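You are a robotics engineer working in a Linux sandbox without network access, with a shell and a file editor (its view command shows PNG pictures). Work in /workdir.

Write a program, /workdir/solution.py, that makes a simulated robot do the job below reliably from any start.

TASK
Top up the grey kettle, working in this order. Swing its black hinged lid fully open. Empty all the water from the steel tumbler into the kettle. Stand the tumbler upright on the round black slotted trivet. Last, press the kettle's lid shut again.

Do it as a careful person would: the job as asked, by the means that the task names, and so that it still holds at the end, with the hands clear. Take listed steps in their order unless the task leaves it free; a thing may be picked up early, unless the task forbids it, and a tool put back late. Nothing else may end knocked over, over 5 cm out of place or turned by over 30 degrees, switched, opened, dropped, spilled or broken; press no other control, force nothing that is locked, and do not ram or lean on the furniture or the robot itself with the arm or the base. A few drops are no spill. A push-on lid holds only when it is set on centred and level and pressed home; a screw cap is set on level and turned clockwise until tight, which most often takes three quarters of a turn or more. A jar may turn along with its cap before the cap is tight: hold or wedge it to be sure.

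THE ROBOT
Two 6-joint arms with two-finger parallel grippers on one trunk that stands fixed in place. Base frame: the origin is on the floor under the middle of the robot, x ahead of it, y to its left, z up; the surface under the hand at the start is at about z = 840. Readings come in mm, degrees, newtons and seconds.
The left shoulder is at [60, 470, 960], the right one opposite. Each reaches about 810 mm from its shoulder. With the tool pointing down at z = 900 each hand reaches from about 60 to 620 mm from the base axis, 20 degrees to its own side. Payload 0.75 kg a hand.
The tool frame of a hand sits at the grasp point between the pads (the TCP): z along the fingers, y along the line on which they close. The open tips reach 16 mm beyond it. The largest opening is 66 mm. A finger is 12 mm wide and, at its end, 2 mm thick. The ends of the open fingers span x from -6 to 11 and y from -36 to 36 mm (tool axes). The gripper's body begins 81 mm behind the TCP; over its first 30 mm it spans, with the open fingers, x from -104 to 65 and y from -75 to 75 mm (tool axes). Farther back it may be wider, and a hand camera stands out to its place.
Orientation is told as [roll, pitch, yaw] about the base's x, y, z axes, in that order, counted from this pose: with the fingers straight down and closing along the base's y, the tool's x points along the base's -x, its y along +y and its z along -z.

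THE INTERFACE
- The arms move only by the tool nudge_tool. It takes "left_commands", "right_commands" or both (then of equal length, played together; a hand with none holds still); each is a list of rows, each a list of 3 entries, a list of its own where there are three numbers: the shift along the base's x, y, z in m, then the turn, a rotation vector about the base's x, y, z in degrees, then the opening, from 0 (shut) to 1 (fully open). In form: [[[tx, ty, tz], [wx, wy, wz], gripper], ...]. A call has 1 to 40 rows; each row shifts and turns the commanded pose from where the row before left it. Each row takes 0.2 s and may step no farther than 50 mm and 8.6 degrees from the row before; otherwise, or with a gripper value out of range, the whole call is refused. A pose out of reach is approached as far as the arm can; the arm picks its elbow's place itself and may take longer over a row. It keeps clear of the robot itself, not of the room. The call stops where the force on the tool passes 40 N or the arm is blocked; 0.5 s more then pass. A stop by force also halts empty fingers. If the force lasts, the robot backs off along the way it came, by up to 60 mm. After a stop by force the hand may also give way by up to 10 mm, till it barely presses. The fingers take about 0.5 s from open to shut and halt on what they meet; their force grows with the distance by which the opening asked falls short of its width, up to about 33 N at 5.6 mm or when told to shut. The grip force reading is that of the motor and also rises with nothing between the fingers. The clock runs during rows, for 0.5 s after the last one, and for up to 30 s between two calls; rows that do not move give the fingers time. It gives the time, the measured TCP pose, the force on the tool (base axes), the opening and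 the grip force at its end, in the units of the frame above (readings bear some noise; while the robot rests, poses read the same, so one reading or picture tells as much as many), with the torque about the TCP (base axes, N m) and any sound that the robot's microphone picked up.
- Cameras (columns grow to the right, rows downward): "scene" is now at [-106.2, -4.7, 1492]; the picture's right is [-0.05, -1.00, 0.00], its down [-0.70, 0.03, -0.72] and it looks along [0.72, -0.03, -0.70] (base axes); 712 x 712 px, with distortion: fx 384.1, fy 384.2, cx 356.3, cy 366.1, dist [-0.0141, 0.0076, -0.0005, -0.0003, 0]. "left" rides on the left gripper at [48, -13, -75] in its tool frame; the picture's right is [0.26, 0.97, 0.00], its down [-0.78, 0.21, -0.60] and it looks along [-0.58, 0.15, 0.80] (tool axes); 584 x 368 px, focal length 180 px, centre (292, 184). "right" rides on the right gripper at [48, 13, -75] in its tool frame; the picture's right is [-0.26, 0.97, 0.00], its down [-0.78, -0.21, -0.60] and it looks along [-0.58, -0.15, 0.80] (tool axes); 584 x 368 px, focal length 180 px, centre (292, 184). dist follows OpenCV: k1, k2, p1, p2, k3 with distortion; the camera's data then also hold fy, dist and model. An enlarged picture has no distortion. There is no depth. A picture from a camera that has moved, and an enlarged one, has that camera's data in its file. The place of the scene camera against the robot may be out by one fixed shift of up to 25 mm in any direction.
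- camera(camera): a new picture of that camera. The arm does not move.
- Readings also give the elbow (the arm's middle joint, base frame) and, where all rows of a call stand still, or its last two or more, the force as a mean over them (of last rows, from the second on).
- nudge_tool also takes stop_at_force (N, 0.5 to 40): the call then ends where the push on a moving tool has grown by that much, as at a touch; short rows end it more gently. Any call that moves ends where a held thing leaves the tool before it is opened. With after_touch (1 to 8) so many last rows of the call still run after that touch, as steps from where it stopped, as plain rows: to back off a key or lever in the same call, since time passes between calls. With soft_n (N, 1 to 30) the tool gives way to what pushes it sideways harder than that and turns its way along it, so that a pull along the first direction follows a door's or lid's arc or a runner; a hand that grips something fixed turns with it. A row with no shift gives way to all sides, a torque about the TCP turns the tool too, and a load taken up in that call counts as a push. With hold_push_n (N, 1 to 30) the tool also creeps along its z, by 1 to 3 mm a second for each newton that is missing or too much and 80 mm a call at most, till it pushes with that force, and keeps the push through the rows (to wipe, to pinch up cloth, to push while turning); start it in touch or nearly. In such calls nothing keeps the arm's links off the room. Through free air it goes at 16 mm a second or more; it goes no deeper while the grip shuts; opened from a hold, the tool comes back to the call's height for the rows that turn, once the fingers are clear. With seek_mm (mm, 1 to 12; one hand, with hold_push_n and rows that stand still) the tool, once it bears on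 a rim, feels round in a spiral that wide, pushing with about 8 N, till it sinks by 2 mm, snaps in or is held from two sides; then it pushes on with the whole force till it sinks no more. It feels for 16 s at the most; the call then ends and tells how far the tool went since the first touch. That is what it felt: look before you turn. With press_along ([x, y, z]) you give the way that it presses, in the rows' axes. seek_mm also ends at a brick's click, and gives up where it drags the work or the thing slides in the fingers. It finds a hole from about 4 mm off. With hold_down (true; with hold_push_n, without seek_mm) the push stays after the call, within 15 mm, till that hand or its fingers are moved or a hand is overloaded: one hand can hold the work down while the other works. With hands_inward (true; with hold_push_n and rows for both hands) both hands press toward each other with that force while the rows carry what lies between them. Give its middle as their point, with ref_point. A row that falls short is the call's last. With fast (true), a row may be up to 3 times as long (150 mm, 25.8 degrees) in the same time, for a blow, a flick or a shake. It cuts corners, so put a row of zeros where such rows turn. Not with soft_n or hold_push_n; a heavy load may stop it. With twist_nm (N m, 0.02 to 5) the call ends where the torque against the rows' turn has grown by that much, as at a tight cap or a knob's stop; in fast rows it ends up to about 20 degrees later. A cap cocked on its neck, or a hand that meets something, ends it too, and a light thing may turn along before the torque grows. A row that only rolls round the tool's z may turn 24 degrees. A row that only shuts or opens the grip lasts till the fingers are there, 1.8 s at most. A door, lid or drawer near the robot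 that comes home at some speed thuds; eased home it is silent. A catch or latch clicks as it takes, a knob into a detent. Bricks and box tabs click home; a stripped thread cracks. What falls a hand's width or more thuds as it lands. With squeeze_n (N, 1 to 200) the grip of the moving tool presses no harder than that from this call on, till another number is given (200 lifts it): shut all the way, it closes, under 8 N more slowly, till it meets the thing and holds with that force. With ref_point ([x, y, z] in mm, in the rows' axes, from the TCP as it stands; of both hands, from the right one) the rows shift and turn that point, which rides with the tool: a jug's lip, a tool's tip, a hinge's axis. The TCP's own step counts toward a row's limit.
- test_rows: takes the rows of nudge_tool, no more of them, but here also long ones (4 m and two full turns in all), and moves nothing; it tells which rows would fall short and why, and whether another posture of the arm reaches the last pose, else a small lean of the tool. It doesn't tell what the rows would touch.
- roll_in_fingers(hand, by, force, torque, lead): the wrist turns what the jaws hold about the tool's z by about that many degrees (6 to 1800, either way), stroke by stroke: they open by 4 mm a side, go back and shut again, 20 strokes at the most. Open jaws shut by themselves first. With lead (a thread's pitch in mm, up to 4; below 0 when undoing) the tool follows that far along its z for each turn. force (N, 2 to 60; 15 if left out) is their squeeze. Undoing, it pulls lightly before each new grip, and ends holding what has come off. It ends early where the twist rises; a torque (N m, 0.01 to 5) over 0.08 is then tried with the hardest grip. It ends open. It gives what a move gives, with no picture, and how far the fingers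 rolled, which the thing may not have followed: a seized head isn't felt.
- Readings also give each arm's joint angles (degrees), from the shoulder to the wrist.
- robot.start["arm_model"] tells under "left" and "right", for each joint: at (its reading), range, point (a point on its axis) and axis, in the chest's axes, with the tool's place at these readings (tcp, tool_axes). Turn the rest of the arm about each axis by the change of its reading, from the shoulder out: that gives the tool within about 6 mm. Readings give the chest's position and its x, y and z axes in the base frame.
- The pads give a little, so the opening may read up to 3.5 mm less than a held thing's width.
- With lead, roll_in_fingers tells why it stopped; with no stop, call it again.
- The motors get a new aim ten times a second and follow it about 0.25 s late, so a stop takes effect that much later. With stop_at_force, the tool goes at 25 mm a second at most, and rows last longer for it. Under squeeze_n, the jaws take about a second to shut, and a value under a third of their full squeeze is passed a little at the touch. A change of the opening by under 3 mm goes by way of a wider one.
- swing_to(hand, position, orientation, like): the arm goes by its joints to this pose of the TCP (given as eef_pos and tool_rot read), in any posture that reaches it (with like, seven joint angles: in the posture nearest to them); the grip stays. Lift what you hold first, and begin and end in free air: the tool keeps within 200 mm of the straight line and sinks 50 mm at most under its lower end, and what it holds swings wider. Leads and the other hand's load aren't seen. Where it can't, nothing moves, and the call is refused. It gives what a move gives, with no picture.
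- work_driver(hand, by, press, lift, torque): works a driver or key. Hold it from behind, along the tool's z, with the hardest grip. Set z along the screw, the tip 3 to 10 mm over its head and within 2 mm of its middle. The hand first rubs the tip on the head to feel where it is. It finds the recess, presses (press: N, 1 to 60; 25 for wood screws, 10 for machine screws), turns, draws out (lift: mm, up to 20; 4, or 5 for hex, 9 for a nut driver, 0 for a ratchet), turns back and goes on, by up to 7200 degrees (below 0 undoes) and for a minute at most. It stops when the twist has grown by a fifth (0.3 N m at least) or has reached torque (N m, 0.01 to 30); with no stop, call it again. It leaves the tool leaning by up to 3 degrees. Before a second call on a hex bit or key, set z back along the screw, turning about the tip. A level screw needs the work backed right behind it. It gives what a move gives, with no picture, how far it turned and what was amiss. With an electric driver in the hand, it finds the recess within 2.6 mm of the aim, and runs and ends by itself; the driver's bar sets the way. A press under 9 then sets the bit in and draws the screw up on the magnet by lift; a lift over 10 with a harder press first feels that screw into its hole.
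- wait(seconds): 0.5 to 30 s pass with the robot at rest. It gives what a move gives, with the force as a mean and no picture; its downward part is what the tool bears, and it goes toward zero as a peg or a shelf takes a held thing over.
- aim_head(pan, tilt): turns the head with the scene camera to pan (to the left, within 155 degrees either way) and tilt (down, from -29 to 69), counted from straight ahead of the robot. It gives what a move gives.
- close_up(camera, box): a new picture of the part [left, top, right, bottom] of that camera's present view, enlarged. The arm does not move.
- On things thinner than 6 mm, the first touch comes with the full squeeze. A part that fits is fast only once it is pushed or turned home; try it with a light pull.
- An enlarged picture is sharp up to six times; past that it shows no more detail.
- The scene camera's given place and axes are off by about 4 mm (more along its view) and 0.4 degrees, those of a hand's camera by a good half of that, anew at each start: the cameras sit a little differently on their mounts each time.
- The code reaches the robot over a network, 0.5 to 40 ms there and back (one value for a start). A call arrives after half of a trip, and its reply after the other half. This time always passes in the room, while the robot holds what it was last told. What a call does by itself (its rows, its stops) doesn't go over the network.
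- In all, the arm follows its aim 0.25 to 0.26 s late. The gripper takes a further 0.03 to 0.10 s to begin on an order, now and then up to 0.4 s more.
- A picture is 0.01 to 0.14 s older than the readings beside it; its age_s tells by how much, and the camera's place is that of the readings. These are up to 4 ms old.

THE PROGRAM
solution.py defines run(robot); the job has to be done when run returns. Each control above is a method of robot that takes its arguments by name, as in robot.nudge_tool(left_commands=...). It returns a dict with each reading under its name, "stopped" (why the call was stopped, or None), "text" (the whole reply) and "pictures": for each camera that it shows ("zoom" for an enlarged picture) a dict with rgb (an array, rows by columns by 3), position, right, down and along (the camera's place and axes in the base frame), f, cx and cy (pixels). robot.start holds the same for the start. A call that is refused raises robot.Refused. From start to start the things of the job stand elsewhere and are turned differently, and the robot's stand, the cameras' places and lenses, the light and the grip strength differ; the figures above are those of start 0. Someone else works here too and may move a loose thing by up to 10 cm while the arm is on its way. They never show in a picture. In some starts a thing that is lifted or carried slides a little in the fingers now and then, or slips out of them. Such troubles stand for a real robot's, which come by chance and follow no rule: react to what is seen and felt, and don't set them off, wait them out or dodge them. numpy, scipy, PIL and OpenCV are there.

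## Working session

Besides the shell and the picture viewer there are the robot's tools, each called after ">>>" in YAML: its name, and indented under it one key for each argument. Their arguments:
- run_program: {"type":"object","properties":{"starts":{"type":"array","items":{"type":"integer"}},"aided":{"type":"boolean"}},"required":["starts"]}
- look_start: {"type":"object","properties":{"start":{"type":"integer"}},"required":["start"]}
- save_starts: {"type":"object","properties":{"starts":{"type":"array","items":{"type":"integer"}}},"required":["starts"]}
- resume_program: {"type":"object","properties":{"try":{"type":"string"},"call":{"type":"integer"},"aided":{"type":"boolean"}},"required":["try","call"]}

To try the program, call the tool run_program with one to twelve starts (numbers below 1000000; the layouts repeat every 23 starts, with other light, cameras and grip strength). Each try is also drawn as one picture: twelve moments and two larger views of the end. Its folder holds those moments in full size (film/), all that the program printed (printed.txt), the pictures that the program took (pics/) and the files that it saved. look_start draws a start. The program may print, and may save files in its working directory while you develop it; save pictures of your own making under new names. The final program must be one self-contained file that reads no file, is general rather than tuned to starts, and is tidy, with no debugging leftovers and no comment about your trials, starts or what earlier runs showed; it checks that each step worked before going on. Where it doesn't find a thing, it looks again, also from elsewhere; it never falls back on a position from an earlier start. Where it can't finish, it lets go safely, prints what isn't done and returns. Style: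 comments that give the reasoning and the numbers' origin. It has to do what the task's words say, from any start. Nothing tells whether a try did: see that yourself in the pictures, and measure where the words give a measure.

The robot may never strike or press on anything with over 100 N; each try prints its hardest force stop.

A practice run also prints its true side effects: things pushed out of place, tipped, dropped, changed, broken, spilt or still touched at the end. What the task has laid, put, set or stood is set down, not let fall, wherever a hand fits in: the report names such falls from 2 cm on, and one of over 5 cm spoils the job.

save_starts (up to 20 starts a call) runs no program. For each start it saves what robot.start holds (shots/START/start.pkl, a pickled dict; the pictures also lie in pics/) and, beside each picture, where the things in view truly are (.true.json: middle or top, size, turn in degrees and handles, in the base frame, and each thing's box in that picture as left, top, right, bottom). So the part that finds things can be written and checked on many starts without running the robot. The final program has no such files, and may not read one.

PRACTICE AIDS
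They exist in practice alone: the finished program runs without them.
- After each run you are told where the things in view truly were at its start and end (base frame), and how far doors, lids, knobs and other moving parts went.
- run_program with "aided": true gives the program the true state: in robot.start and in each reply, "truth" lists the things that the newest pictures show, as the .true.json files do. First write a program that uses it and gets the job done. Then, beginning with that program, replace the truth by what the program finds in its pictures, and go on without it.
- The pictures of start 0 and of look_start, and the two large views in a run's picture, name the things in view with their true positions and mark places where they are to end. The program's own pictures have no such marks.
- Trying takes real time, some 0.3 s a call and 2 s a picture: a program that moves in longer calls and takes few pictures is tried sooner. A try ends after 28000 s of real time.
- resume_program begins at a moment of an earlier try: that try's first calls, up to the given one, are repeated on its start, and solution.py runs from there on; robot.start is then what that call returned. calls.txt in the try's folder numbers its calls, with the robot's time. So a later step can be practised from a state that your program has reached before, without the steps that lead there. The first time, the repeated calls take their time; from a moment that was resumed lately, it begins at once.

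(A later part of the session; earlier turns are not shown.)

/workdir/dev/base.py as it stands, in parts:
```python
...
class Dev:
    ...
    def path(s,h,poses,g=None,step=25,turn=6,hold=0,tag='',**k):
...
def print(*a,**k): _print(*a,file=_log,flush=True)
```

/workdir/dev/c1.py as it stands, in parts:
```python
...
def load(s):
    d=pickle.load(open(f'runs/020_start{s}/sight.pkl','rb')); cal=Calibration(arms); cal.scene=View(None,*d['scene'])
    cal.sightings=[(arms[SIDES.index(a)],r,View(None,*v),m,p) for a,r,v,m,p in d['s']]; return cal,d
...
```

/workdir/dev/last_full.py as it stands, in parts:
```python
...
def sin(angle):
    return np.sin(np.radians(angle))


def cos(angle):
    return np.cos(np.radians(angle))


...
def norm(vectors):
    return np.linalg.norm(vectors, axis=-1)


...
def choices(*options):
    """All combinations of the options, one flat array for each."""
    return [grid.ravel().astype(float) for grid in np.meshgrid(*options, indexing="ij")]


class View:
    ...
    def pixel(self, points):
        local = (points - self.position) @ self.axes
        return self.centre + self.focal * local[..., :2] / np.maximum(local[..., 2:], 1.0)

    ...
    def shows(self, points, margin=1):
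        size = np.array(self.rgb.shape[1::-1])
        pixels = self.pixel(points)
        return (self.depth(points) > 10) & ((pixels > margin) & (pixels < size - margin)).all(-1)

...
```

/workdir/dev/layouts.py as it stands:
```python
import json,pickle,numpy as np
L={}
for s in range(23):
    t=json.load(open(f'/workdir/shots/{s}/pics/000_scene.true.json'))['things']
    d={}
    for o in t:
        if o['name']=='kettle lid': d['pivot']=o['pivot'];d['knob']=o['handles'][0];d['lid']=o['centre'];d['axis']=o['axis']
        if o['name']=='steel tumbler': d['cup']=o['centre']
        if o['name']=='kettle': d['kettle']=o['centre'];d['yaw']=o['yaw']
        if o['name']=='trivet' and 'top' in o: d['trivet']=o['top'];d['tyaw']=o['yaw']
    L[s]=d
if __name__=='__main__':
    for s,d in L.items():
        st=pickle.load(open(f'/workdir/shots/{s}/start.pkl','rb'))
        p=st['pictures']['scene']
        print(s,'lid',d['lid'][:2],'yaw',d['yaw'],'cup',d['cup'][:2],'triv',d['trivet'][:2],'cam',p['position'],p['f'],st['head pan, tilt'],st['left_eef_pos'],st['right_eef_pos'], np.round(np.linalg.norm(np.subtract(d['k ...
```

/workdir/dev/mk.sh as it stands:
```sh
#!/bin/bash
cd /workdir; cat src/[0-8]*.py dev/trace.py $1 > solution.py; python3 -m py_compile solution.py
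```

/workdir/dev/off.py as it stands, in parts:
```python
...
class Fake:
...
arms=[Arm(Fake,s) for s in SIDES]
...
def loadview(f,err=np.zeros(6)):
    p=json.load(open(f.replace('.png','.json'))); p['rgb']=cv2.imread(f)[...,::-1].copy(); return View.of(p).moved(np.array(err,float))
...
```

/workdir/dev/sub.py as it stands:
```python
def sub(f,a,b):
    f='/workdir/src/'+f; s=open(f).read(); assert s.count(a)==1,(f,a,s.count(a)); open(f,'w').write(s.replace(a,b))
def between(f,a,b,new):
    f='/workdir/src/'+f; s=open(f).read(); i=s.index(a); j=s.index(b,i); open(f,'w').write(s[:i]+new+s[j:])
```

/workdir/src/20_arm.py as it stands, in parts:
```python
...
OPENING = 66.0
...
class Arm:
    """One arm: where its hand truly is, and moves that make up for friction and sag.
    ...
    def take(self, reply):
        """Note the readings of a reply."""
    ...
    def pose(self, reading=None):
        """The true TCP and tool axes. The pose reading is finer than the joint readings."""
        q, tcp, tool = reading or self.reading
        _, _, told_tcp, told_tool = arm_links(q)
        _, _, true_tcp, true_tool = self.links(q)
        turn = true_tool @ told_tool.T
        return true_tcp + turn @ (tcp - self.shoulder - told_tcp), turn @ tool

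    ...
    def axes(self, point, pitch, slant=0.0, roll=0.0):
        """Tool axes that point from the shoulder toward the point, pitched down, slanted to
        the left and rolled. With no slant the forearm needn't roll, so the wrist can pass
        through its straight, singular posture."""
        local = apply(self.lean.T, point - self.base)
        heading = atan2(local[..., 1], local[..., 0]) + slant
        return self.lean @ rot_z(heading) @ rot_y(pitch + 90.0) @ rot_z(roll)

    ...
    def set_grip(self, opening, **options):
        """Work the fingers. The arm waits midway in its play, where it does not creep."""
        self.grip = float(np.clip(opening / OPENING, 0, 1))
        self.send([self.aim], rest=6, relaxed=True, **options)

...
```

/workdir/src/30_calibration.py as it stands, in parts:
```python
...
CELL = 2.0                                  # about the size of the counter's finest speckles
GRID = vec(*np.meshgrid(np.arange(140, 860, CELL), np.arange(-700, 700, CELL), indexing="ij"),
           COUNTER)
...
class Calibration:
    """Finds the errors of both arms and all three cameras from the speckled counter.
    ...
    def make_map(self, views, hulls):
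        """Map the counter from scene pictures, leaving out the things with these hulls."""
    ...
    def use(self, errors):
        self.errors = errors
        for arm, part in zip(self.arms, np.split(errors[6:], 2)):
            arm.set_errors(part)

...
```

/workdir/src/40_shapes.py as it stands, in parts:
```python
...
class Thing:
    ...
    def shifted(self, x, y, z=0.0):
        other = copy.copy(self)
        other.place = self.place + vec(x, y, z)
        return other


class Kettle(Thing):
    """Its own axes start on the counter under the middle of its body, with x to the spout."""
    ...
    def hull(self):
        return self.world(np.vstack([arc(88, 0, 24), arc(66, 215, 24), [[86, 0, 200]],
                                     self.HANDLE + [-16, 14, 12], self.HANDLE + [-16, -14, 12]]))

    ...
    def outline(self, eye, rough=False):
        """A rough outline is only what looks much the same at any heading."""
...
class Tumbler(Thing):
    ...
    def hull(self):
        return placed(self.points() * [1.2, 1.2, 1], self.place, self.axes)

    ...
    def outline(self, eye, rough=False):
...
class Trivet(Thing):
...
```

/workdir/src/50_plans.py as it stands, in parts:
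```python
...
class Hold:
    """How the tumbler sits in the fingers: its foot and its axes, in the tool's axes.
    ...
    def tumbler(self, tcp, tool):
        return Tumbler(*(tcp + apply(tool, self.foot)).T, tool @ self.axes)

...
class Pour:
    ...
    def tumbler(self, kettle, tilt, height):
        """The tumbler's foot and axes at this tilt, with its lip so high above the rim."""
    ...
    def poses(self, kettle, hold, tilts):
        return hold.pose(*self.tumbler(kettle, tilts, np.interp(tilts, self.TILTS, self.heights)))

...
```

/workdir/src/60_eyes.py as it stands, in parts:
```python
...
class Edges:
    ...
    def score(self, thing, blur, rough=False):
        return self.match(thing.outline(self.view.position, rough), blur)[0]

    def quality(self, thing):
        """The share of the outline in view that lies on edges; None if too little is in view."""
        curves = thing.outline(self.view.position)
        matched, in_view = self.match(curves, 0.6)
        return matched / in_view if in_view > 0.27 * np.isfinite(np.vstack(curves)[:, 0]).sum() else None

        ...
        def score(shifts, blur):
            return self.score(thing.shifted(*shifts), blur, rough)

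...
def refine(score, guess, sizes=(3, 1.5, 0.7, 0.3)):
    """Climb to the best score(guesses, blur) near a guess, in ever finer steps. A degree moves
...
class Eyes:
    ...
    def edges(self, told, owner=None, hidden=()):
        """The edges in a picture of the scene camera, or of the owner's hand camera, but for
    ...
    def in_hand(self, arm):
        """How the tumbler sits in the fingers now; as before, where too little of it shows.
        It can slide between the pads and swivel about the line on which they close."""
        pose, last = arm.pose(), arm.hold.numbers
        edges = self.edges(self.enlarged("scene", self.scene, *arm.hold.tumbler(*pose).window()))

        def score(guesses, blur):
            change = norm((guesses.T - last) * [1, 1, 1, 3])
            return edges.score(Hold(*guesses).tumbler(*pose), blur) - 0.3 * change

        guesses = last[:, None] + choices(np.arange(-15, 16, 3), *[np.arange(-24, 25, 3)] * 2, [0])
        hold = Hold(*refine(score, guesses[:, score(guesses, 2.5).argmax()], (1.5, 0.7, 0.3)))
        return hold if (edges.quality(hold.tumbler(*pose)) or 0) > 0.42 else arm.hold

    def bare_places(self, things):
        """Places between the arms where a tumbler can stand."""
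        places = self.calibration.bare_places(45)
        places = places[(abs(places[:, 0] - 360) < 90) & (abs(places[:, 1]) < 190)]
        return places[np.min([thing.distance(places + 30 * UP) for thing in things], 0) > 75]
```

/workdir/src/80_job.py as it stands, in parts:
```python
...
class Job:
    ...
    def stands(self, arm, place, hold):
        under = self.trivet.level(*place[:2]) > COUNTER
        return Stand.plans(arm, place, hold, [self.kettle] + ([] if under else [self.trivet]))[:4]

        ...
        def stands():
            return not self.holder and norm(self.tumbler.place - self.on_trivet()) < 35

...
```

```bash
cd /workdir; cat > dev/i1.py <<'EOF'
exec(open('/workdir/dev/off.py').read())
import re,os,ast
def cases(pattern):
    for d in sorted(glob.glob(pattern)):
        log=open(d+'/log.txt').read().split('\n'); M=pickle.load(open(d+'/moves.pkl','rb'))
        calls=[l.split() for l in open(d+'/calls.txt') if l.split() and l.split()[0].isdigit()]
        pics=[f for f in sorted(glob.glob(d+'/pics/*.png')) if not os.path.basename(f).startswith('000')]
        pc=[int(c[0]) for c in calls if c[3] in('close_up','camera')]
        if len(pc)!=len(pics): print('skip',d,len(pc),len(pics)); continue
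        pic=dict(zip(pc,pics)); err=np.array(ast.literal_eval([l for l in log if l.startswith('   errors')][-1].split('errors')[1].strip()))
        last=None
        for l in log:
            if l.startswith('> pick_up'): last=np.array([7,36,28,0.])
            if l.startswith('  hold'):
                n=int(l.split()[1]); a,b=[np.array(x.split(),float) for x in re.findall(r'\[(.*?)\]',l)]
                m=[m for m in M if m['n']<n][-1]
                if m['n']>=n-2 and 'swing_to' not in [c[3] for c in calls if m['n']<int(c[0])<n]: yield d,n,pic[n],err,m,last,a,b
                last=a
def setup(f,err,m,last):
    cal=Calibration(arms); cal.use(err)
    for a in arms: a.take(Fake.start); a.hold=None
    arm=arms[m['side']=='right']; arm.reading=m['reading']; arm.q=m['reading'][0]; arm.opening=55; arm.hold=Hold(*last)
    eyes=Eyes(Fake,arms,cal); eyes.enlarged=lambda *a: loadview(f)
    return arm,eyes
if __name__=='__main__':
    E=[]
    for d,n,f,err,m,last,a,b in cases('runs/02[3-7]*'):
        arm,eyes=setup(f,err,m,last); c=Hold(*a).tumbler(*arm.pose()); true=c.place+c.axes@[0,0,48.5]-c.axes@b
        t=time.time(); h=eyes.in_hand(arm); t=time.time()-t; c=h.tumbler(*arm.pose()); e=c.axes.T@(c.place+c.axes@[0,0,48.5]-true); E.append((norm(b),norm(e),t))
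        if abs(h.numbers-a).max()>2.5: print(d,n,last,'was',a,b,'now',h.numbers,e)
    E=np.array(E); print(len(E),E.mean(0).round(2).tolist(),E.max(0))
EOF
python3 dev/i1.py
```

```text
Traceback (most recent call last):
  File "/workdir/dev/i1.py", line 27, in <module>
    for d,n,f,err,m,last,a,b in cases('runs/02[3-7]*'):
                                ~~~~~^^^^^^^^^^^^^^^^^
  File "/workdir/dev/i1.py", line 5, in cases
    log=open(d+'/log.txt').read().split('\n'); M=pickle.load(open(d+'/moves.pkl','rb'))
                                                             ~~~~^^^^^^^^^^^^^^^^^^^^^
FileNotFoundError: [Errno 2] No such file or directory: 'runs/023_start23/moves.pkl'
```

```bash
cd /workdir; sed -i "s|        log=open(d+'/log.txt')|        if not os.path.exists(d+'/moves.pkl'): continue\n        log=open(d+'/log.txt')|" dev/i1.py; python3 dev/i1.py
```

```text
runs/025_start36 164 [ 9.7 60.2 28.3  0.5] was [12.2 59.5 25.7 -0.4] [2.6 1.4 1.2] now [ 9.7 60.2 28.3  0.5] [ 5.6  0.5 -0.2]
runs/025_start43 155 [ 8.3 31.8 32.4  0.6] was [ 9.1 34.7 31.7  0.6] [ 0.7 -0.6 -1.2] now [ 8.3 31.8 32.4  0.6] [ 1.3 -0.6  1.6]
runs/026_start77 217 [ 4.8 39.7 28.8 -1.5] was [10.  34.4 28.5 -0.1] [0.5 1.5 0.1] now [ 4.8 39.7 28.8 -1.5] [ 5.6  2.9 -5.3]
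runs/027_start61 171 [ 6.  37.  27.6 -0.4] was [ 9.2 33.4 29.7  1.1] [-0.7  2.1 -0.1] now [ 6.  37.  27.6 -0.4] [ 3.1  3.6 -3.4]
runs/027_start65 150 [ 7.4 36.8 29.2  0.1] was [10.8 34.5 29.   1.3] [-3.3 -2.4 -5.3] now [ 6.8 32.  26.3 -0.3] [ 1.6 -0.8 -2.4]
runs/027_start66 156 [ 7.5 34.8 28.  -0.1] was [ 6.1 38.4 27.8 -0.8] [ 2.8 -0.3 -2.5] now [ 7.5 34.8 28.  -0.1] [ 1.4 -1.   1.1]
178 [4.21, 4.27, 0.12] [28.1 28.1  0.2]
```

```bash
cd /workdir; cat > /tmp/e2.py <<'EOF'
exec(open('/workdir/dev/sub.py').read())
between('60_eyes.py','''        def score(guesses, blur):
            change = norm((guesses.T - last)''','''        return hold if (edges.quality(hold.tumbler''','''        def score(guesses, blur, doubt=0.3):
            change = norm((guesses.T - last) * [1, 1, 1, 3])
            return edges.score(Hold(*guesses).tumbler(*pose), blur) - doubt * change

        # One fit starts from a match near the last hold, and one from the best match at all.
        guesses = last[:, None] + choices(*[np.arange(-far, far + 1, 3) for far in (18, 33, 24)], [0])
        fits = [refine(score, guesses[:, score(guesses, 2.5, doubt).argmax()], (1.5, 0.7, 0.3))
                for doubt in (0.3, 0.05)]
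        hold = Hold(*max(fits, key=lambda fit: score(fit, 0.6)))
''')
EOF
python3 /tmp/e2.py; python3 dev/i1.py
```

```text
runs/025_start36 164 [ 9.7 60.2 28.3  0.5] was [12.2 59.5 25.7 -0.4] [2.6 1.4 1.2] now [ 9.7 60.2 28.3  0.5] [ 5.6  0.5 -0.2]
runs/025_start43 155 [ 8.3 31.8 32.4  0.6] was [ 9.1 34.7 31.7  0.6] [ 0.7 -0.6 -1.2] now [ 8.3 31.8 32.4  0.6] [ 1.3 -0.6  1.6]
runs/026_start77 217 [ 4.8 39.7 28.8 -1.5] was [10.  34.4 28.5 -0.1] [0.5 1.5 0.1] now [ 4.8 39.7 28.8 -1.5] [ 5.6  2.9 -5.3]
runs/027_start61 171 [ 6.  37.  27.6 -0.4] was [ 9.2 33.4 29.7  1.1] [-0.7  2.1 -0.1] now [ 6.  37.  27.6 -0.4] [ 3.1  3.6 -3.4]
runs/027_start65 150 [ 7.4 36.8 29.2  0.1] was [10.8 34.5 29.   1.3] [-3.3 -2.4 -5.3] now [ 6.8 32.  26.3 -0.3] [ 1.6 -0.8 -2.4]
runs/027_start66 156 [ 7.5 34.8 28.  -0.1] was [ 6.1 38.4 27.8 -0.8] [ 2.8 -0.3 -2.5] now [ 7.5 34.8 28.  -0.1] [ 1.4 -1.   1.1]
178 [4.21, 4.27, 0.22] [28.1 28.1  0.3]
```

```bash
cd /workdir; cat > /tmp/i2.py <<'EOF'
exec(open('/workdir/dev/i1.py').read().split("if __name__")[0])
ims=[]
for d,n,f,err,m,last,a,b in cases('runs/027_start62'):
    print(n,f,last,a)
    if n>153: break
    arm,eyes=setup(f,err,m,last); e=eyes.edges(loadview(f)); im=cv2.imread(f)
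    im[e.blurred(0.7)[...,2]<.5]//=2
    for h,col in ((Hold(*last),(0,0,255)),(Hold(18.5,60.8,19.4,-1),(0,255,0))):
        t=h.tumbler(*arm.pose()); print(e.score(t,2.5),e.score(t,.6),e.quality(t))
        for c in t.outline(e.view.position):
            for p in e.view.pixel(c): cv2.circle(im,tuple(p.astype(int)),1,col,-1)
    ims.append(im)
cv2.imwrite('/tmp/m.png',np.hstack(ims))
EOF
python3 /tmp/i2.py
```

```text
151 runs/027_start62/pics/178_zoom.png [ 7. 36. 28.  0.] [ 7. 36. 28.  0.]
1.164252348700677 0.71220692546087 0.019497585971572525
4.856823674350235 8.771930089053393 None
153 runs/027_start62/pics/180_zoom.png [ 7. 36. 28.  0.] [18.5 60.8 19.4 -1. ]
-1.3599178540974457 -0.33473854117976654 -0.006730870064694715
8.11583509117195 23.69645833679605 0.5271062452171612
156 runs/027_start62/pics/184_zoom.png [18.5 60.8 19.4 -1. ] [18.5 60.8 19.4 -1. ]
```

View /tmp/m.png

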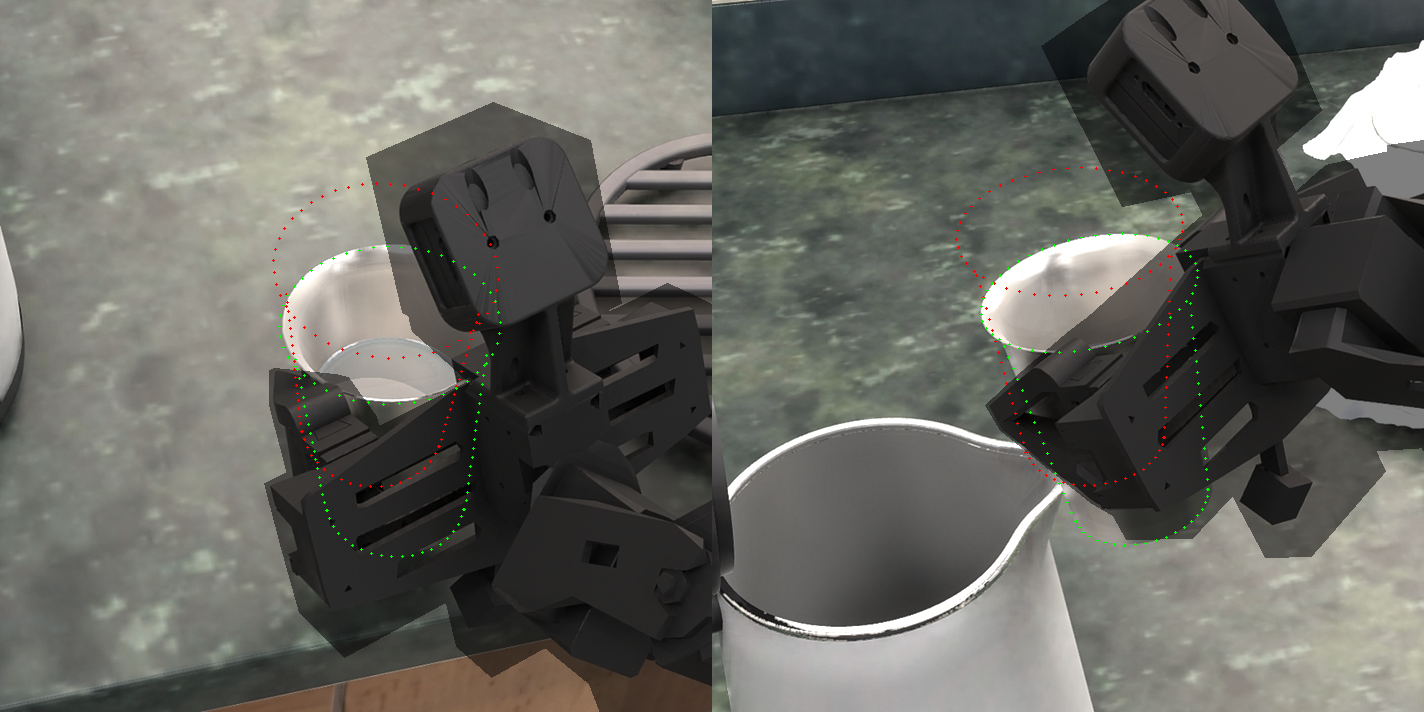

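```bash
cd /workdir; cat > /tmp/e3.py <<'EOF'
exec(open('/workdir/dev/sub.py').read())
sub('60_eyes.py','''        return hold if (edges.quality(hold.tumbler(*pose)) or 0) > 0.42 else arm.hold
''','''        if (edges.quality(hold.tumbler(*pose)) or 0) > 0.42:
            return hold
        # Too little of it shows. It tapers, so a long slide shows in the opening as well, which
        # reads 3.5 mm under its width and gives the height to about 10 mm.
        felt = np.interp((arm.opening + 3.5) / 2, *Tumbler.PROFILE.T[::-1])
        return Hold(last[0], felt, *last[2:]) if felt > last[1] + 10 else arm.hold
''')
sub('60_eyes.py','''        """How the tumbler sits in the fingers now; as before, where too little of it shows.
        It can slide between the pads and swivel about the line on which they close."""''','''        """How the tumbler sits in the fingers now. It can slide between the pads and swivel
        about the line on which they close."""''')
EOF
python3 /tmp/e3.py
cat > dev/inject.py <<'EOF'

# ---- development only: injected troubles
_run2=run
def run(robot):
    seed=int(np.asarray(robot.start['pictures']['scene']['rgb'])[100].astype(int).sum()); rng=np.random.default_rng(seed)
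    todo=set(KINDS); log('INJECT',todo)
    def off():
        a=rng.uniform(0,360); r=rng.uniform(30,100); return r*cos(a),r*sin(a)
    def before(method,kind,thing,when=lambda *a,**k:True):
        f=getattr(Job,method)
        def g(self,*a,**k):
            if kind in todo and when(*a,**k):
                todo.discard(kind); d=off(); log('INJECT',kind,np.array(d)); setattr(self,thing,getattr(self,thing).shifted(*d))
            return f(self,*a,**k)
        setattr(Job,method,g)
    before('swing_lid','open','kettle',lambda closing: not closing)
    before('swing_lid','shut','kettle',lambda closing: closing)
    before('empty_tumbler','pour','kettle')
    before('empty_tumbler','cup','tumbler')
    before('stand_tumbler','trivet','trivet')
    move=Arm.move
    def m(self,poses,pace,*a,**k):
        if 'slip' in todo and self.hold and pace==(6,4):
            todo.discard('slip'); log('INJECT slip')
            move(self,(poses[0][:1],poses[1][:1]),pace); self.set_grip(OPENING); self.grip=0.0
            return move(self,(poses[0][1:],poses[1][1:]),pace)
        return move(self,poses,pace,*a,**k)
    Arm.move=m
    _run2(robot)
EOF
(cat dev/inject.py; echo "KINDS=['open','pour','trivet','shut']") > /tmp/x.py; dev/mk.sh /tmp/x.py
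```

```text
(no output)
```

>>> run_program:
  starts: [0,3,6,8,11,13,15,17]
  aided: true

```text
start 0: the program ran to its end; ended at 327 s after 257 calls; force stops 0; side effects: none; picture: runs/028_start0/film.png
truly, at the start (base frame, mm): kettle lid middle [444.0, 23.0, 1039.0], turned to -0.0 degrees (shut 0.0, open 82.0); steel tumbler middle [264.0, 50.0, 888.0], turned -94.0 degrees; kettle middle [440.0, 51.0, 938.0], turned 99.0 degrees; trivet top [470.0, -235.0, 858.0], turned 88.0 degrees; trivet middle [470.0, -235.0, 849.0], turned 88.0 degrees; water bowl middle [620.0, 400.0, 872.0], turned -90.0 degrees
truly, at the end (base frame, mm): kettle lid middle [444.0, 23.0, 1039.0], turned to -0.0 degrees (shut 0.0, open 82.0); steel tumbler middle [471.0, -232.0, 906.0], turned -133.0 degrees; kettle middle [440.0, 51.0, 938.0], turned 99.0 degrees; trivet top [470.0, -235.0, 858.0], turned 88.0 degrees; trivet middle [470.0, -235.0, 849.0], turned 88.0 degrees; water bowl middle [620.0, 400.0, 872.0], turned -90.0 degrees; small steel bowl middle [580.0, 650.0, 858.0], turned -90.0 degrees
truly, parts that move: kettle lid turns from 0 (shut) to 82 (open) degrees: -0 at the start, -0 to 82 on the way, -0 at the end; kettle switch turns from 0 (shut) to 14 (open) degrees: -0 at the start, -0 to -0 on the way, 0 at the end; top drawer slides from 0 (shut) to 465 (open) mm: 0 at the start, 0 to 0 on the way, 0 at the end; gas cock turns from 0 (shut) to 90 (open) degrees: -0 at the start, -0 to -0 on the way, -0 at the end; right burner knob turns from 0 (shut) to 170 (open) degrees: 0 at the start, 0 to 0 on the way, 0 at the end; second drawer slides from 0 (shut) to 465 (open) mm: 0 at the start, 0 to 0 on the way, 0 at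 the end
Setback: the kettle is not where it was
Setback: the kettle is not where it was
Setback: the trivet is not where it was
Setback: the kettle is not where it was
Done.

start 3: the program ran to its end; ended at 352 s after 272 calls; force stops 0; side effects: none; picture: runs/028_start3/film.png
truly, at the start (base frame, mm): kettle lid middle [520.0, 40.0, 1039.0], turned to -0.0 degrees (shut 0.0, open 82.0); steel tumbler middle [339.0, -20.0, 888.0], turned 18.0 degrees; kettle middle [516.0, 68.0, 938.0], turned 100.0 degrees; trivet top [405.0, -269.0, 858.0], turned -95.0 degrees; trivet middle [405.0, -269.0, 849.0], turned -95.0 degrees
truly, at the end (base frame, mm): kettle lid middle [520.0, 40.0, 1039.0], turned to -0.0 degrees (shut 0.0, open 82.0); steel tumbler middle [410.0, -268.0, 906.0], turned -46.0 degrees; kettle middle [515.0, 68.0, 938.0], turned 100.0 degrees; trivet top [405.0, -269.0, 858.0], turned -95.0 degrees; trivet middle [405.0, -269.0, 849.0], turned -95.0 degrees
truly, parts that move: kettle lid turns from 0 (shut) to 82 (open) degrees: -0 at the start, -0 to 82 on the way, -0 at the end; kettle switch turns from 0 (shut) to 14 (open) degrees: -0 at the start, -0 to -0 on the way, 0 at the end; top drawer slides from 0 (shut) to 465 (open) mm: 0 at the start, 0 to 0 on the way, 0 at the end; second drawer slides from 0 (shut) to 465 (open) mm: 0 at the start, 0 to 0 on the way, 0 at the end
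Setback: the kettle is not where it was
Setback: the kettle is not where it was
Setback: the trivet is not where it was
Setback: the kettle is not where it was
Done.

start 6: the program ran to its end; ended at 243 s after 184 calls; force stops 0; side effects: tumbler is still touched; picture: runs/028_start6/film.png
truly, at the start (base frame, mm): kettle lid middle [469.0, 104.0, 1039.0], turned to -0.0 degrees (shut 0.0, open 82.0); steel tumbler middle [265.0, -1.0, 888.0], turned -171.0 degrees; kettle middle [485.0, 81.0, 938.0], turned -55.0 degrees; trivet top [361.0, -229.0, 858.0], turned 78.0 degrees; trivet middle [361.0, -229.0, 849.0], turned 78.0 degrees; water bowl middle [620.0, 400.0, 872.0], turned -90.0 degrees
truly, at the end (base frame, mm): kettle lid middle [497.0, 64.0, 1096.0], turned to 81.9 degrees (shut 0.0, open 82.0); steel tumbler middle [445.0, 191.0, 1113.0], turned -126.0 degrees; kettle middle [484.0, 82.0, 938.0], turned -56.0 degrees; trivet top [361.0, -229.0, 858.0], turned 78.0 degrees; kettle switch middle [417.0, 8.0, 862.0], turned to 0.0 degrees (shut 0.0, open 14.0); water bowl middle [620.0, 400.0, 872.0], turned -90.0 degrees; top drawer middle [462.0, 225.0, 715.0], slid to 0.0 (shut 0.0, open 465.0); trivet middle [361.0, -229.0, 849.0], turned 78.0 degrees
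truly, parts that move: kettle lid turns from 0 (shut) to 82 (open) degrees: -0 at the start, -0 to 82 on the way, 81.9 at the end; kettle switch turns from 0 (shut) to 14 (open) degrees: -0 at the start, -0 to -0 on the way, 0 at the end; top drawer slides from 0 (shut) to 465 (open) mm: 0 at the start, 0 to 0 on the way, 0 at the end; right burner knob turns from 0 (shut) to 170 (open) degrees: 0 at the start, 0 to 0 on the way, 0 at the end; gas cock turns from 0 (shut) to 90 (open) degrees: -0 at the start, -0 to -0 on the way, -0 at the end; second drawer slides from 0 (shut) to 465 (open) mm: 0 at the start, 0 to 0 on the way, 0 at the end
Setback: the kettle is not where it was
Setback: the kettle is not where it was
Stopped: there is no place to stand the tumbler meanwhile. Not done: standing the tumbler on the trivet, pressing the lid shut
The hands are not clear: there is no place to stand the tumbler meanwhile

start 8: the program ran to its end; ended at 395 s after 311 calls; force stops 0; side effects: none; picture: runs/028_start8/film.png
truly, at the start (base frame, mm): kettle lid middle [595.0, 121.0, 1039.0], turned to -0.0 degrees (shut 0.0, open 82.0); steel tumbler middle [345.0, 17.0, 888.0], turned 46.0 degrees; kettle middle [571.0, 136.0, 938.0], turned 149.0 degrees; trivet top [420.0, -226.0, 858.0], turned -179.0 degrees; trivet middle [420.0, -226.0, 849.0], turned -179.0 degrees
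truly, at the end (base frame, mm): kettle lid middle [595.0, 121.0, 1039.0], turned to -0.0 degrees (shut 0.0, open 82.0); steel tumbler middle [418.0, -228.0, 906.0], turned -13.0 degrees; kettle middle [572.0, 136.0, 938.0], turned 149.0 degrees; trivet top [420.0, -226.0, 858.0], turned -179.0 degrees; trivet middle [420.0, -226.0, 849.0], turned -179.0 degrees
truly, parts that move: kettle lid turns from 0 (shut) to 82 (open) degrees: -0 at the start, -0 to 82 on the way, -0 at the end; kettle switch turns from 0 (shut) to 14 (open) degrees: -0 at the start, -0 to -0 on the way, 0 at the end; top drawer slides from 0 (shut) to 465 (open) mm: 0 at the start, 0 to 0 on the way, 0 at the end; right burner knob turns from 0 (shut) to 170 (open) degrees: 0 at the start, 0 to 0 on the way, 0 at the end; second drawer slides from 0 (shut) to 465 (open) mm: 0 at the start, 0 to 0 on the way, 0 at the end
Setback: the kettle is not where it was
Setback: the kettle is not where it was
Setback: the kettle is not where it was
Done.

start 11: the program ran to its end; ended at 361 s after 270 calls; force stops 0; side effects: none; picture: runs/028_start11/film.png
truly, at the start (base frame, mm): kettle lid middle [524.0, 223.0, 1039.0], turned to -0.0 degrees (shut 0.0, open 82.0); steel tumbler middle [268.0, 110.0, 888.0], turned 104.0 degrees; kettle middle [551.0, 215.0, 938.0], turned -15.0 degrees; trivet top [460.0, -130.0, 858.0], turned -90.0 degrees; water bowl middle [620.0, 450.0, 872.0], turned -90.0 degrees
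truly, at the end (base frame, mm): kettle lid middle [524.0, 223.0, 1039.0], turned to -0.0 degrees (shut 0.0, open 82.0); steel tumbler middle [461.0, -133.0, 906.0], turned 144.0 degrees; kettle middle [551.0, 215.0, 938.0], turned -15.0 degrees; trivet top [460.0, -130.0, 858.0], turned -90.0 degrees; water bowl middle [620.0, 450.0, 872.0], turned -90.0 degrees
truly, parts that move: kettle lid turns from 0 (shut) to 82 (open) degrees: -0 at the start, -0 to 82 on the way, -0 at the end; kettle switch turns from 0 (shut) to 14 (open) degrees: -0 at the start, -0 to -0 on the way, 0 at the end; top drawer slides from 0 (shut) to 465 (open) mm: 0 at the start, 0 to 0 on the way, 0 at the end; gas cock turns from 0 (shut) to 90 (open) degrees: -0 at the start, -0 to -0 on the way, -0 at the end; second drawer slides from 0 (shut) to 465 (open) mm: 0 at the start, 0 to 0 on the way, 0 at the end
Setback: the kettle is not where it was
Setback: the kettle is not where it was
Setback: the trivet is not where it was
Setback: the kettle is not where it was
Done.

start 13: the program ran to its end; ended at 296 s after 215 calls; force stops 0; side effects: none; picture: runs/028_start13/film.png
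truly, at the start (base frame, mm): kettle lid middle [633.0, 183.0, 1039.0], turned to -0.0 degrees (shut 0.0, open 82.0); steel tumbler middle [436.0, 110.0, 888.0], turned 45.0 degrees; kettle middle [656.0, 199.0, 938.0], turned 37.0 degrees; trivet top [378.0, -134.0, 858.0], turned 113.0 degrees; water bowl middle [620.0, 500.0, 872.0], turned -90.0 degrees
truly, at the end (base frame, mm): kettle lid middle [675.0, 214.0, 1096.0], turned to 81.8 degrees (shut 0.0, open 82.0); steel tumbler middle [376.0, -134.0, 906.0], turned 14.0 degrees; kettle middle [657.0, 202.0, 938.0], turned 34.0 degrees; trivet top [378.0, -134.0, 858.0], turned 113.0 degrees; water bowl middle [620.0, 500.0, 872.0], turned -90.0 degrees
truly, parts that move: kettle lid turns from 0 (shut) to 82 (open) degrees: -0 at the start, -0 to 82 on the way, 81.8 at the end; top drawer slides from 0 (shut) to 465 (open) mm: 0 at the start, 0 to 0 on the way, 0 at the end; kettle switch turns from 0 (shut) to 14 (open) degrees: -0 at the start, -0 to -0 on the way, 0 at the end; second drawer slides from 0 (shut) to 465 (open) mm: 0 at the start, 0 to 0 on the way, 0 at the end
Setback: the kettle is not where it was
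Setback: the kettle is not where it was
Setback: the trivet is not where it was
Stopped: neither arm can work the lid. Not done: pressing the lid shut

start 15: the program ran to its end; ended at 363 s after 271 calls; force stops 0; side effects: none; picture: runs/028_start15/film.png
truly, at the start (base frame, mm): kettle lid middle [446.0, 59.0, 1039.0], turned to -0.0 degrees (shut 0.0, open 82.0); steel tumbler middle [362.0, -110.0, 888.0], turned -26.0 degrees; kettle middle [449.0, 87.0, 938.0], turned 85.0 degrees; trivet top [399.0, -296.0, 858.0], turned 83.0 degrees; trivet middle [399.0, -296.0, 849.0], turned 83.0 degrees; small steel bowl middle [580.0, 600.0, 858.0], turned -90.0 degrees; water bowl middle [620.0, 350.0, 872.0], turned -90.0 degrees
truly, at the end (base frame, mm): kettle lid middle [446.0, 60.0, 1039.0], turned to -0.0 degrees (shut 0.0, open 82.0); steel tumbler middle [401.0, -293.0, 906.0], turned 12.0 degrees; kettle middle [449.0, 88.0, 938.0], turned 85.0 degrees; trivet top [399.0, -296.0, 858.0], turned 83.0 degrees; trivet middle [399.0, -296.0, 849.0], turned 83.0 degrees; small steel bowl middle [580.0, 600.0, 858.0], turned -90.0 degrees; water bowl middle [620.0, 350.0, 872.0], turned -90.0 degrees
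truly, parts that move: kettle lid turns from 0 (shut) to 82 (open) degrees: -0 at the start, -0 to 82 on the way, -0 at the end; top drawer slides from 0 (shut) to 465 (open) mm: 0 at the start, 0 to 0 on the way, 0 at the end; kettle switch turns from 0 (shut) to 14 (open) degrees: -0 at the start, -0 to -0 on the way, 0 at the end; gas cock turns from 0 (shut) to 90 (open) degrees: -0 at the start, -0 to -0 on the way, -0 at the end; right burner knob turns from 0 (shut) to 170 (open) degrees: 0 at the start, 0 to 0 on the way, 0 at the end; second drawer slides from 0 (shut) to 465 (open) mm: 0 at the start, 0 to 0 on the way, 0 at the end
Setback: the kettle is not where it was
Setback: the kettle is not where it was
Setback: the trivet is not where it was
Setback: the kettle is not where it was
Done.

start 17: the program ran to its end; ended at 361 s after 267 calls; force stops 0; side effects: none; picture: runs/028_start17/film.png
truly, at the start (base frame, mm): kettle lid middle [357.0, 87.0, 1039.0], turned to -0.0 degrees (shut 0.0, open 82.0); steel tumbler middle [282.0, -185.0, 888.0], turned -103.0 degrees; kettle middle [380.0, 102.0, 938.0], turned 34.0 degrees; trivet top [460.0, -180.0, 858.0], turned -90.0 degrees; water bowl middle [620.0, 400.0, 872.0], turned -90.0 degrees; trivet middle [460.0, -180.0, 849.0], turned -90.0 degrees
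truly, at the end (base frame, mm): kettle lid middle [357.0, 88.0, 1039.0], turned to -0.0 degrees (shut 0.0, open 82.0); steel tumbler middle [464.0, -181.0, 906.0], turned -159.0 degrees; kettle middle [381.0, 102.0, 938.0], turned 32.0 degrees; trivet top [460.0, -180.0, 858.0], turned -90.0 degrees; water bowl middle [620.0, 400.0, 872.0], turned -90.0 degrees; small steel bowl middle [580.0, 650.0, 858.0], turned -90.0 degrees
truly, parts that move: kettle lid turns from 0 (shut) to 82 (open) degrees: -0 at the start, -0 to 81.9 on the way, -0 at the end; kettle switch turns from 0 (shut) to 14 (open) degrees: -0 at the start, -0 to -0 on the way, 0 at the end; top drawer slides from 0 (shut) to 465 (open) mm: 0 at the start, 0 to 0 on the way, 0 at the end; right burner knob turns from 0 (shut) to 170 (open) degrees: 0 at the start, 0 to 0 on the way, 0 at the end; gas cock turns from 0 (shut) to 90 (open) degrees: -0 at the start, -0 to -0 on the way, -0 at the end; left steelware cupboard door turns from 0 (shut) to 108 (open) degrees: 0 at the start, 0 to 0 on the way, 0 at the end
Setback: the kettle is not where it was
Setback: the kettle is not where it was
Setback: the trivet is not where it was
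Setback: the kettle is not where it was
Done.
```

```bash
cd /workdir; grep -v "^      \|settle" runs/028_start6/log.txt | cut -c1-250 | tail -22; grep INJECT runs/028_start13/log.txt; grep -h "put_down" runs/02[5-8]*/log.txt | grep "840.0\]" | cut -c1-130
```

```text
<! confirm raised Setback('the kettle is not where it was') call 166
<! empty_tumbler raised Setback('the kettle is not where it was') call 166
  hold 168 [ 9.1 33.1 31.3  0.3] open 54.6 tilt 0.6 err [-1.  -0.9  2.6] true tilt 1
  hold 170 [ 8.7 34.3 31.6  0.6] open 54.6 tilt 0.3 err [-0.7  0.6  1.9] true tilt 0
  look 172 kettle [468.6 108.2 840. ] h123.8 lid82.3 (err [2.  0.2 0. ] h-0.2 lid82.0) trivet [ 363.  -229.4  840. ] (err [ 2.  -0.4]) cpu 0.8
> empty_tumbler call 172 t 212.2
> fetch   call 172 t 212.2
<  fetch Pour{'arm': 'left', 'heading': -21.9, 'way': -111.9, 'drift': 0.0, 'aim': [6.0, 0.0, 0.0], 'heights': [114.0, 109.5, 97.2, 79.6, 71.7, 67.3, 59.7, 59.3, 57.8, 63.1, 77.5, 81.9], 'cost': 4.9}
  hold 174 [ 9.5 33.1 31.3  0.3] open 54.6 tilt 0.9 err [-0.4 -0.6  2. ] true tilt 1
  confirm 175  kettle [468.6 108.2 840. ] h123.8 lid82.3 (err [2.  0.2 0. ] h-0.2 lid82.0)
  hold 177 [ 9.8 33.7 30.8 -1.5] open 54.6 tilt 44.3 err [-0.4  1.4  2.1] true tilt 44
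  confirm 178  kettle [468.6 108.2 840. ] h123.8 lid82.3 (err [2.  0.2 0. ] h-0.2 lid82.0)
  hold 183 [ 9.5 34.8 30.8 -1.2] open 54.2 tilt 108.0 err [-0.2  2.5  0.3] true tilt 108
INJECT trivet [-30.4  -6.6]
> fetch   call 184 t 243.4
> set_aside left right call 184 t 243.4
<! set_aside raised Trouble('there is no place to stand the tumbler meanwhile') call 184
<! fetch raised Trouble('there is no place to stand the tumbler meanwhile') call 184
> withdraw call 184 t 243.4
> set_aside left call 184 t 243.4
<! set_aside raised Trouble('there is no place to stand the tumbler meanwhile') call 184
END calls 184 t 243.4
INJECT {'shut', 'open', 'pour', 'trivet'}
INJECT open [-8.3 43.8]
INJECT pour [-16.8 -29.4]
INJECT trivet [14.3 38.5]
INJECT shut [77.  -3.8]
> put_down Stand{'arm': 'left', 'place': [335.2, 182.9, 840.0], 'heading': -10.9, 'cost': 1.0} call 165 t 221.3
> put_down Stand{'arm': 'left', 'place': [308.7, 30.5, 840.0], 'heading': -60.3, 'cost': 0.0} call 189 t 261.0
> put_down Stand{'arm': 'left', 'place': [411.0, 133.2, 840.0], 'heading': -43.8, 'cost': 0.0} call 208 t 262.6
> put_down Stand{'arm': 'left', 'place': [290.9, 177.1, 840.0], 'heading': -16.4, 'cost': 0.7} call 156 t 212.4
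> put_down Stand{'arm': 'left', 'place': [294.7, 25.5, 840.0], 'heading': -62.4, 'cost': 0.0} call 157 t 209.1
> put_down Stand{'arm': 'left', 'place': [287.8, -11.4, 840.0], 'heading': -64.9, 'cost': 0.0} call 154 t 211.2
> put_down Stand{'arm': 'left', 'place': [366.9, 131.4, 840.0], 'heading': -47.9, 'cost': 0.0} call 177 t 219.7
> put_down Stand{'arm': 'left', 'place': [342.5, 54.9, 840.0], 'heading': -55.5, 'cost': 0.0} call 160 t 217.7
> put_down Stand{'arm': 'left', 'place': [368.4, 130.9, 840.0], 'heading': -47.8, 'cost': 0.0} call 195 t 246.7
```

View /workdir/runs/028_start6/film.png

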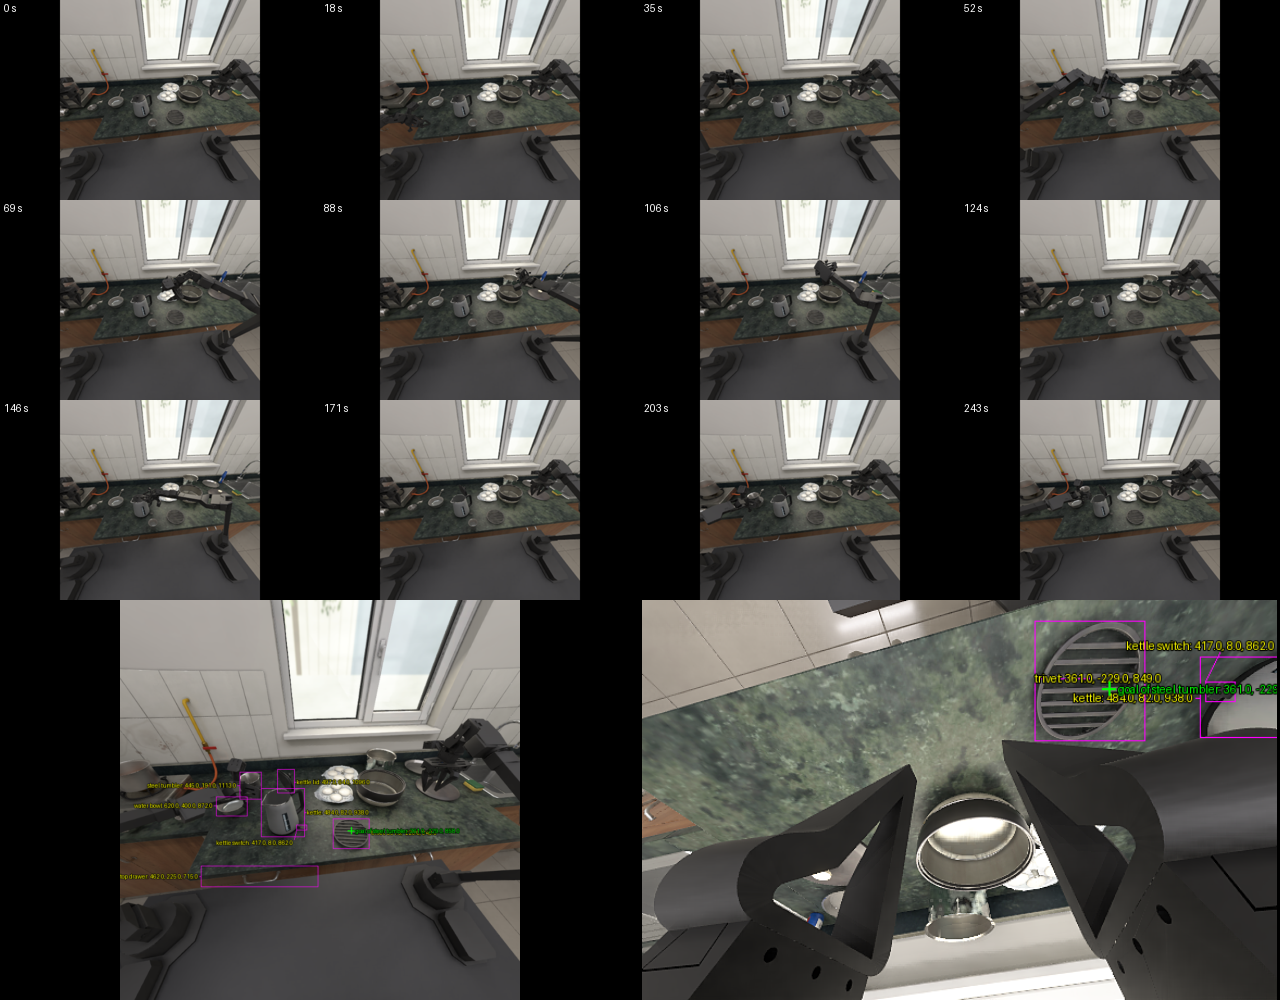

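```bash
cd /workdir; cat > dev/i3.py <<'EOF'
exec(open('/workdir/dev/off.py').read())
import re,os,ast
def load(d):
    log=open(d+'/log.txt').read().split('\n')
    calls=[l.split() for l in open(d+'/calls.txt') if l.split() and l.split()[0].isdigit()]
    pics=[f for f in sorted(glob.glob(d+'/pics/*.png')) if not os.path.basename(f).startswith('000')]
    pic=dict(zip([int(c[0]) for c in calls if c[3] in('close_up','camera')],pics))
    err=np.array(ast.literal_eval([l for l in log if l.startswith('   errors')][-1].split('errors')[1].strip()))
    looks=[l for l in log if l.startswith('  look')]
    def things(l):
        v=lambda n:np.array(re.search(n+r' \[(.*?)\]',l).group(1).split(),float)
        return Kettle(*v('kettle')[:2],float(re.search(r'\] h(\S+) lid',l).group(1)),82),Trivet(*v('trivet')[:2]),Tumbler(*v('cup'))
    n=int(looks[0].split()[1]); cal=Calibration(arms); cal.errors[2]=float([l for l in log if 'gauge' in l][0].split()[1])
    cal.make_map([loadview(pic[n+1]),loadview(pic[n+2])],[t.hull() for t in things(looks[0])]); cal.use(err)
    job=Job(Fake); job.arms=arms; job.calibration=cal; job.eyes=Eyes(Fake,arms,cal); job.kettle,job.trivet,job.tumbler=things(looks[1])
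    return job
if __name__=='__main__':
    ims=[]
    for d in sys.argv[1:]:
        job=load(d); cal=job.calibration; P=job.eyes.bare_places([job.kettle,job.trivet])
        both=[min(max([s.cost for s in job.stands(a,p,Hold())[:1]]+[0] if job.stands(a,p,Hold()) else [99]) for a in arms[:1])+min([s.cost for s in job.stands(arms[1],p,Hold())]+[99]) for p in P]
        print(d,len(P),'both arms',np.sort(both)[:8])
        im=np.clip(128+cal.map*800,0,255).astype(np.uint8); im=cv2.cvtColor(im,cv2.COLOR_GRAY2BGR); im[~cal.bare]=(60,0,0)
        for p,b in zip(P,both): cv2.circle(im,tuple(((p-GRID[0,0])[1::-1]/CELL).astype(int)),3,(0,255,0) if b<99 else (0,0,255),-1)
        ims.append(im[::-1,::-1][100:,150:-150])
    while len(ims)%3: ims.append(0*ims[0])
    cv2.imwrite('/tmp/m.png',np.vstack([np.hstack(ims[i:i+3]) for i in range(0,len(ims),3)]))
EOF
python3 dev/i3.py runs/028_start6 runs/026_start{52,53,55,56,77} runs/027_start{64,61,63}
```

```text
runs/028_start6 0 both arms []
runs/026_start52 1 both arms [0.7]
runs/026_start53 13 both arms [0.  0.  0.  0.  0.2 0.3 0.6 0.6]
runs/026_start55 7 both arms [0.  0.  0.  0.1 0.6 0.7 0.8]
runs/026_start56 24 both arms [0. 0. 0. 0. 0. 0. 0. 0.]
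runs/026_start77 2 both arms [0.1 0.7]
runs/027_start64 10 both arms [0.  0.  0.  0.4 0.6 0.7 0.7 0.7]
runs/027_start61 5 both arms [0.  0.1 0.6 0.7 1.3]
runs/027_start63 1 both arms [1.]
```

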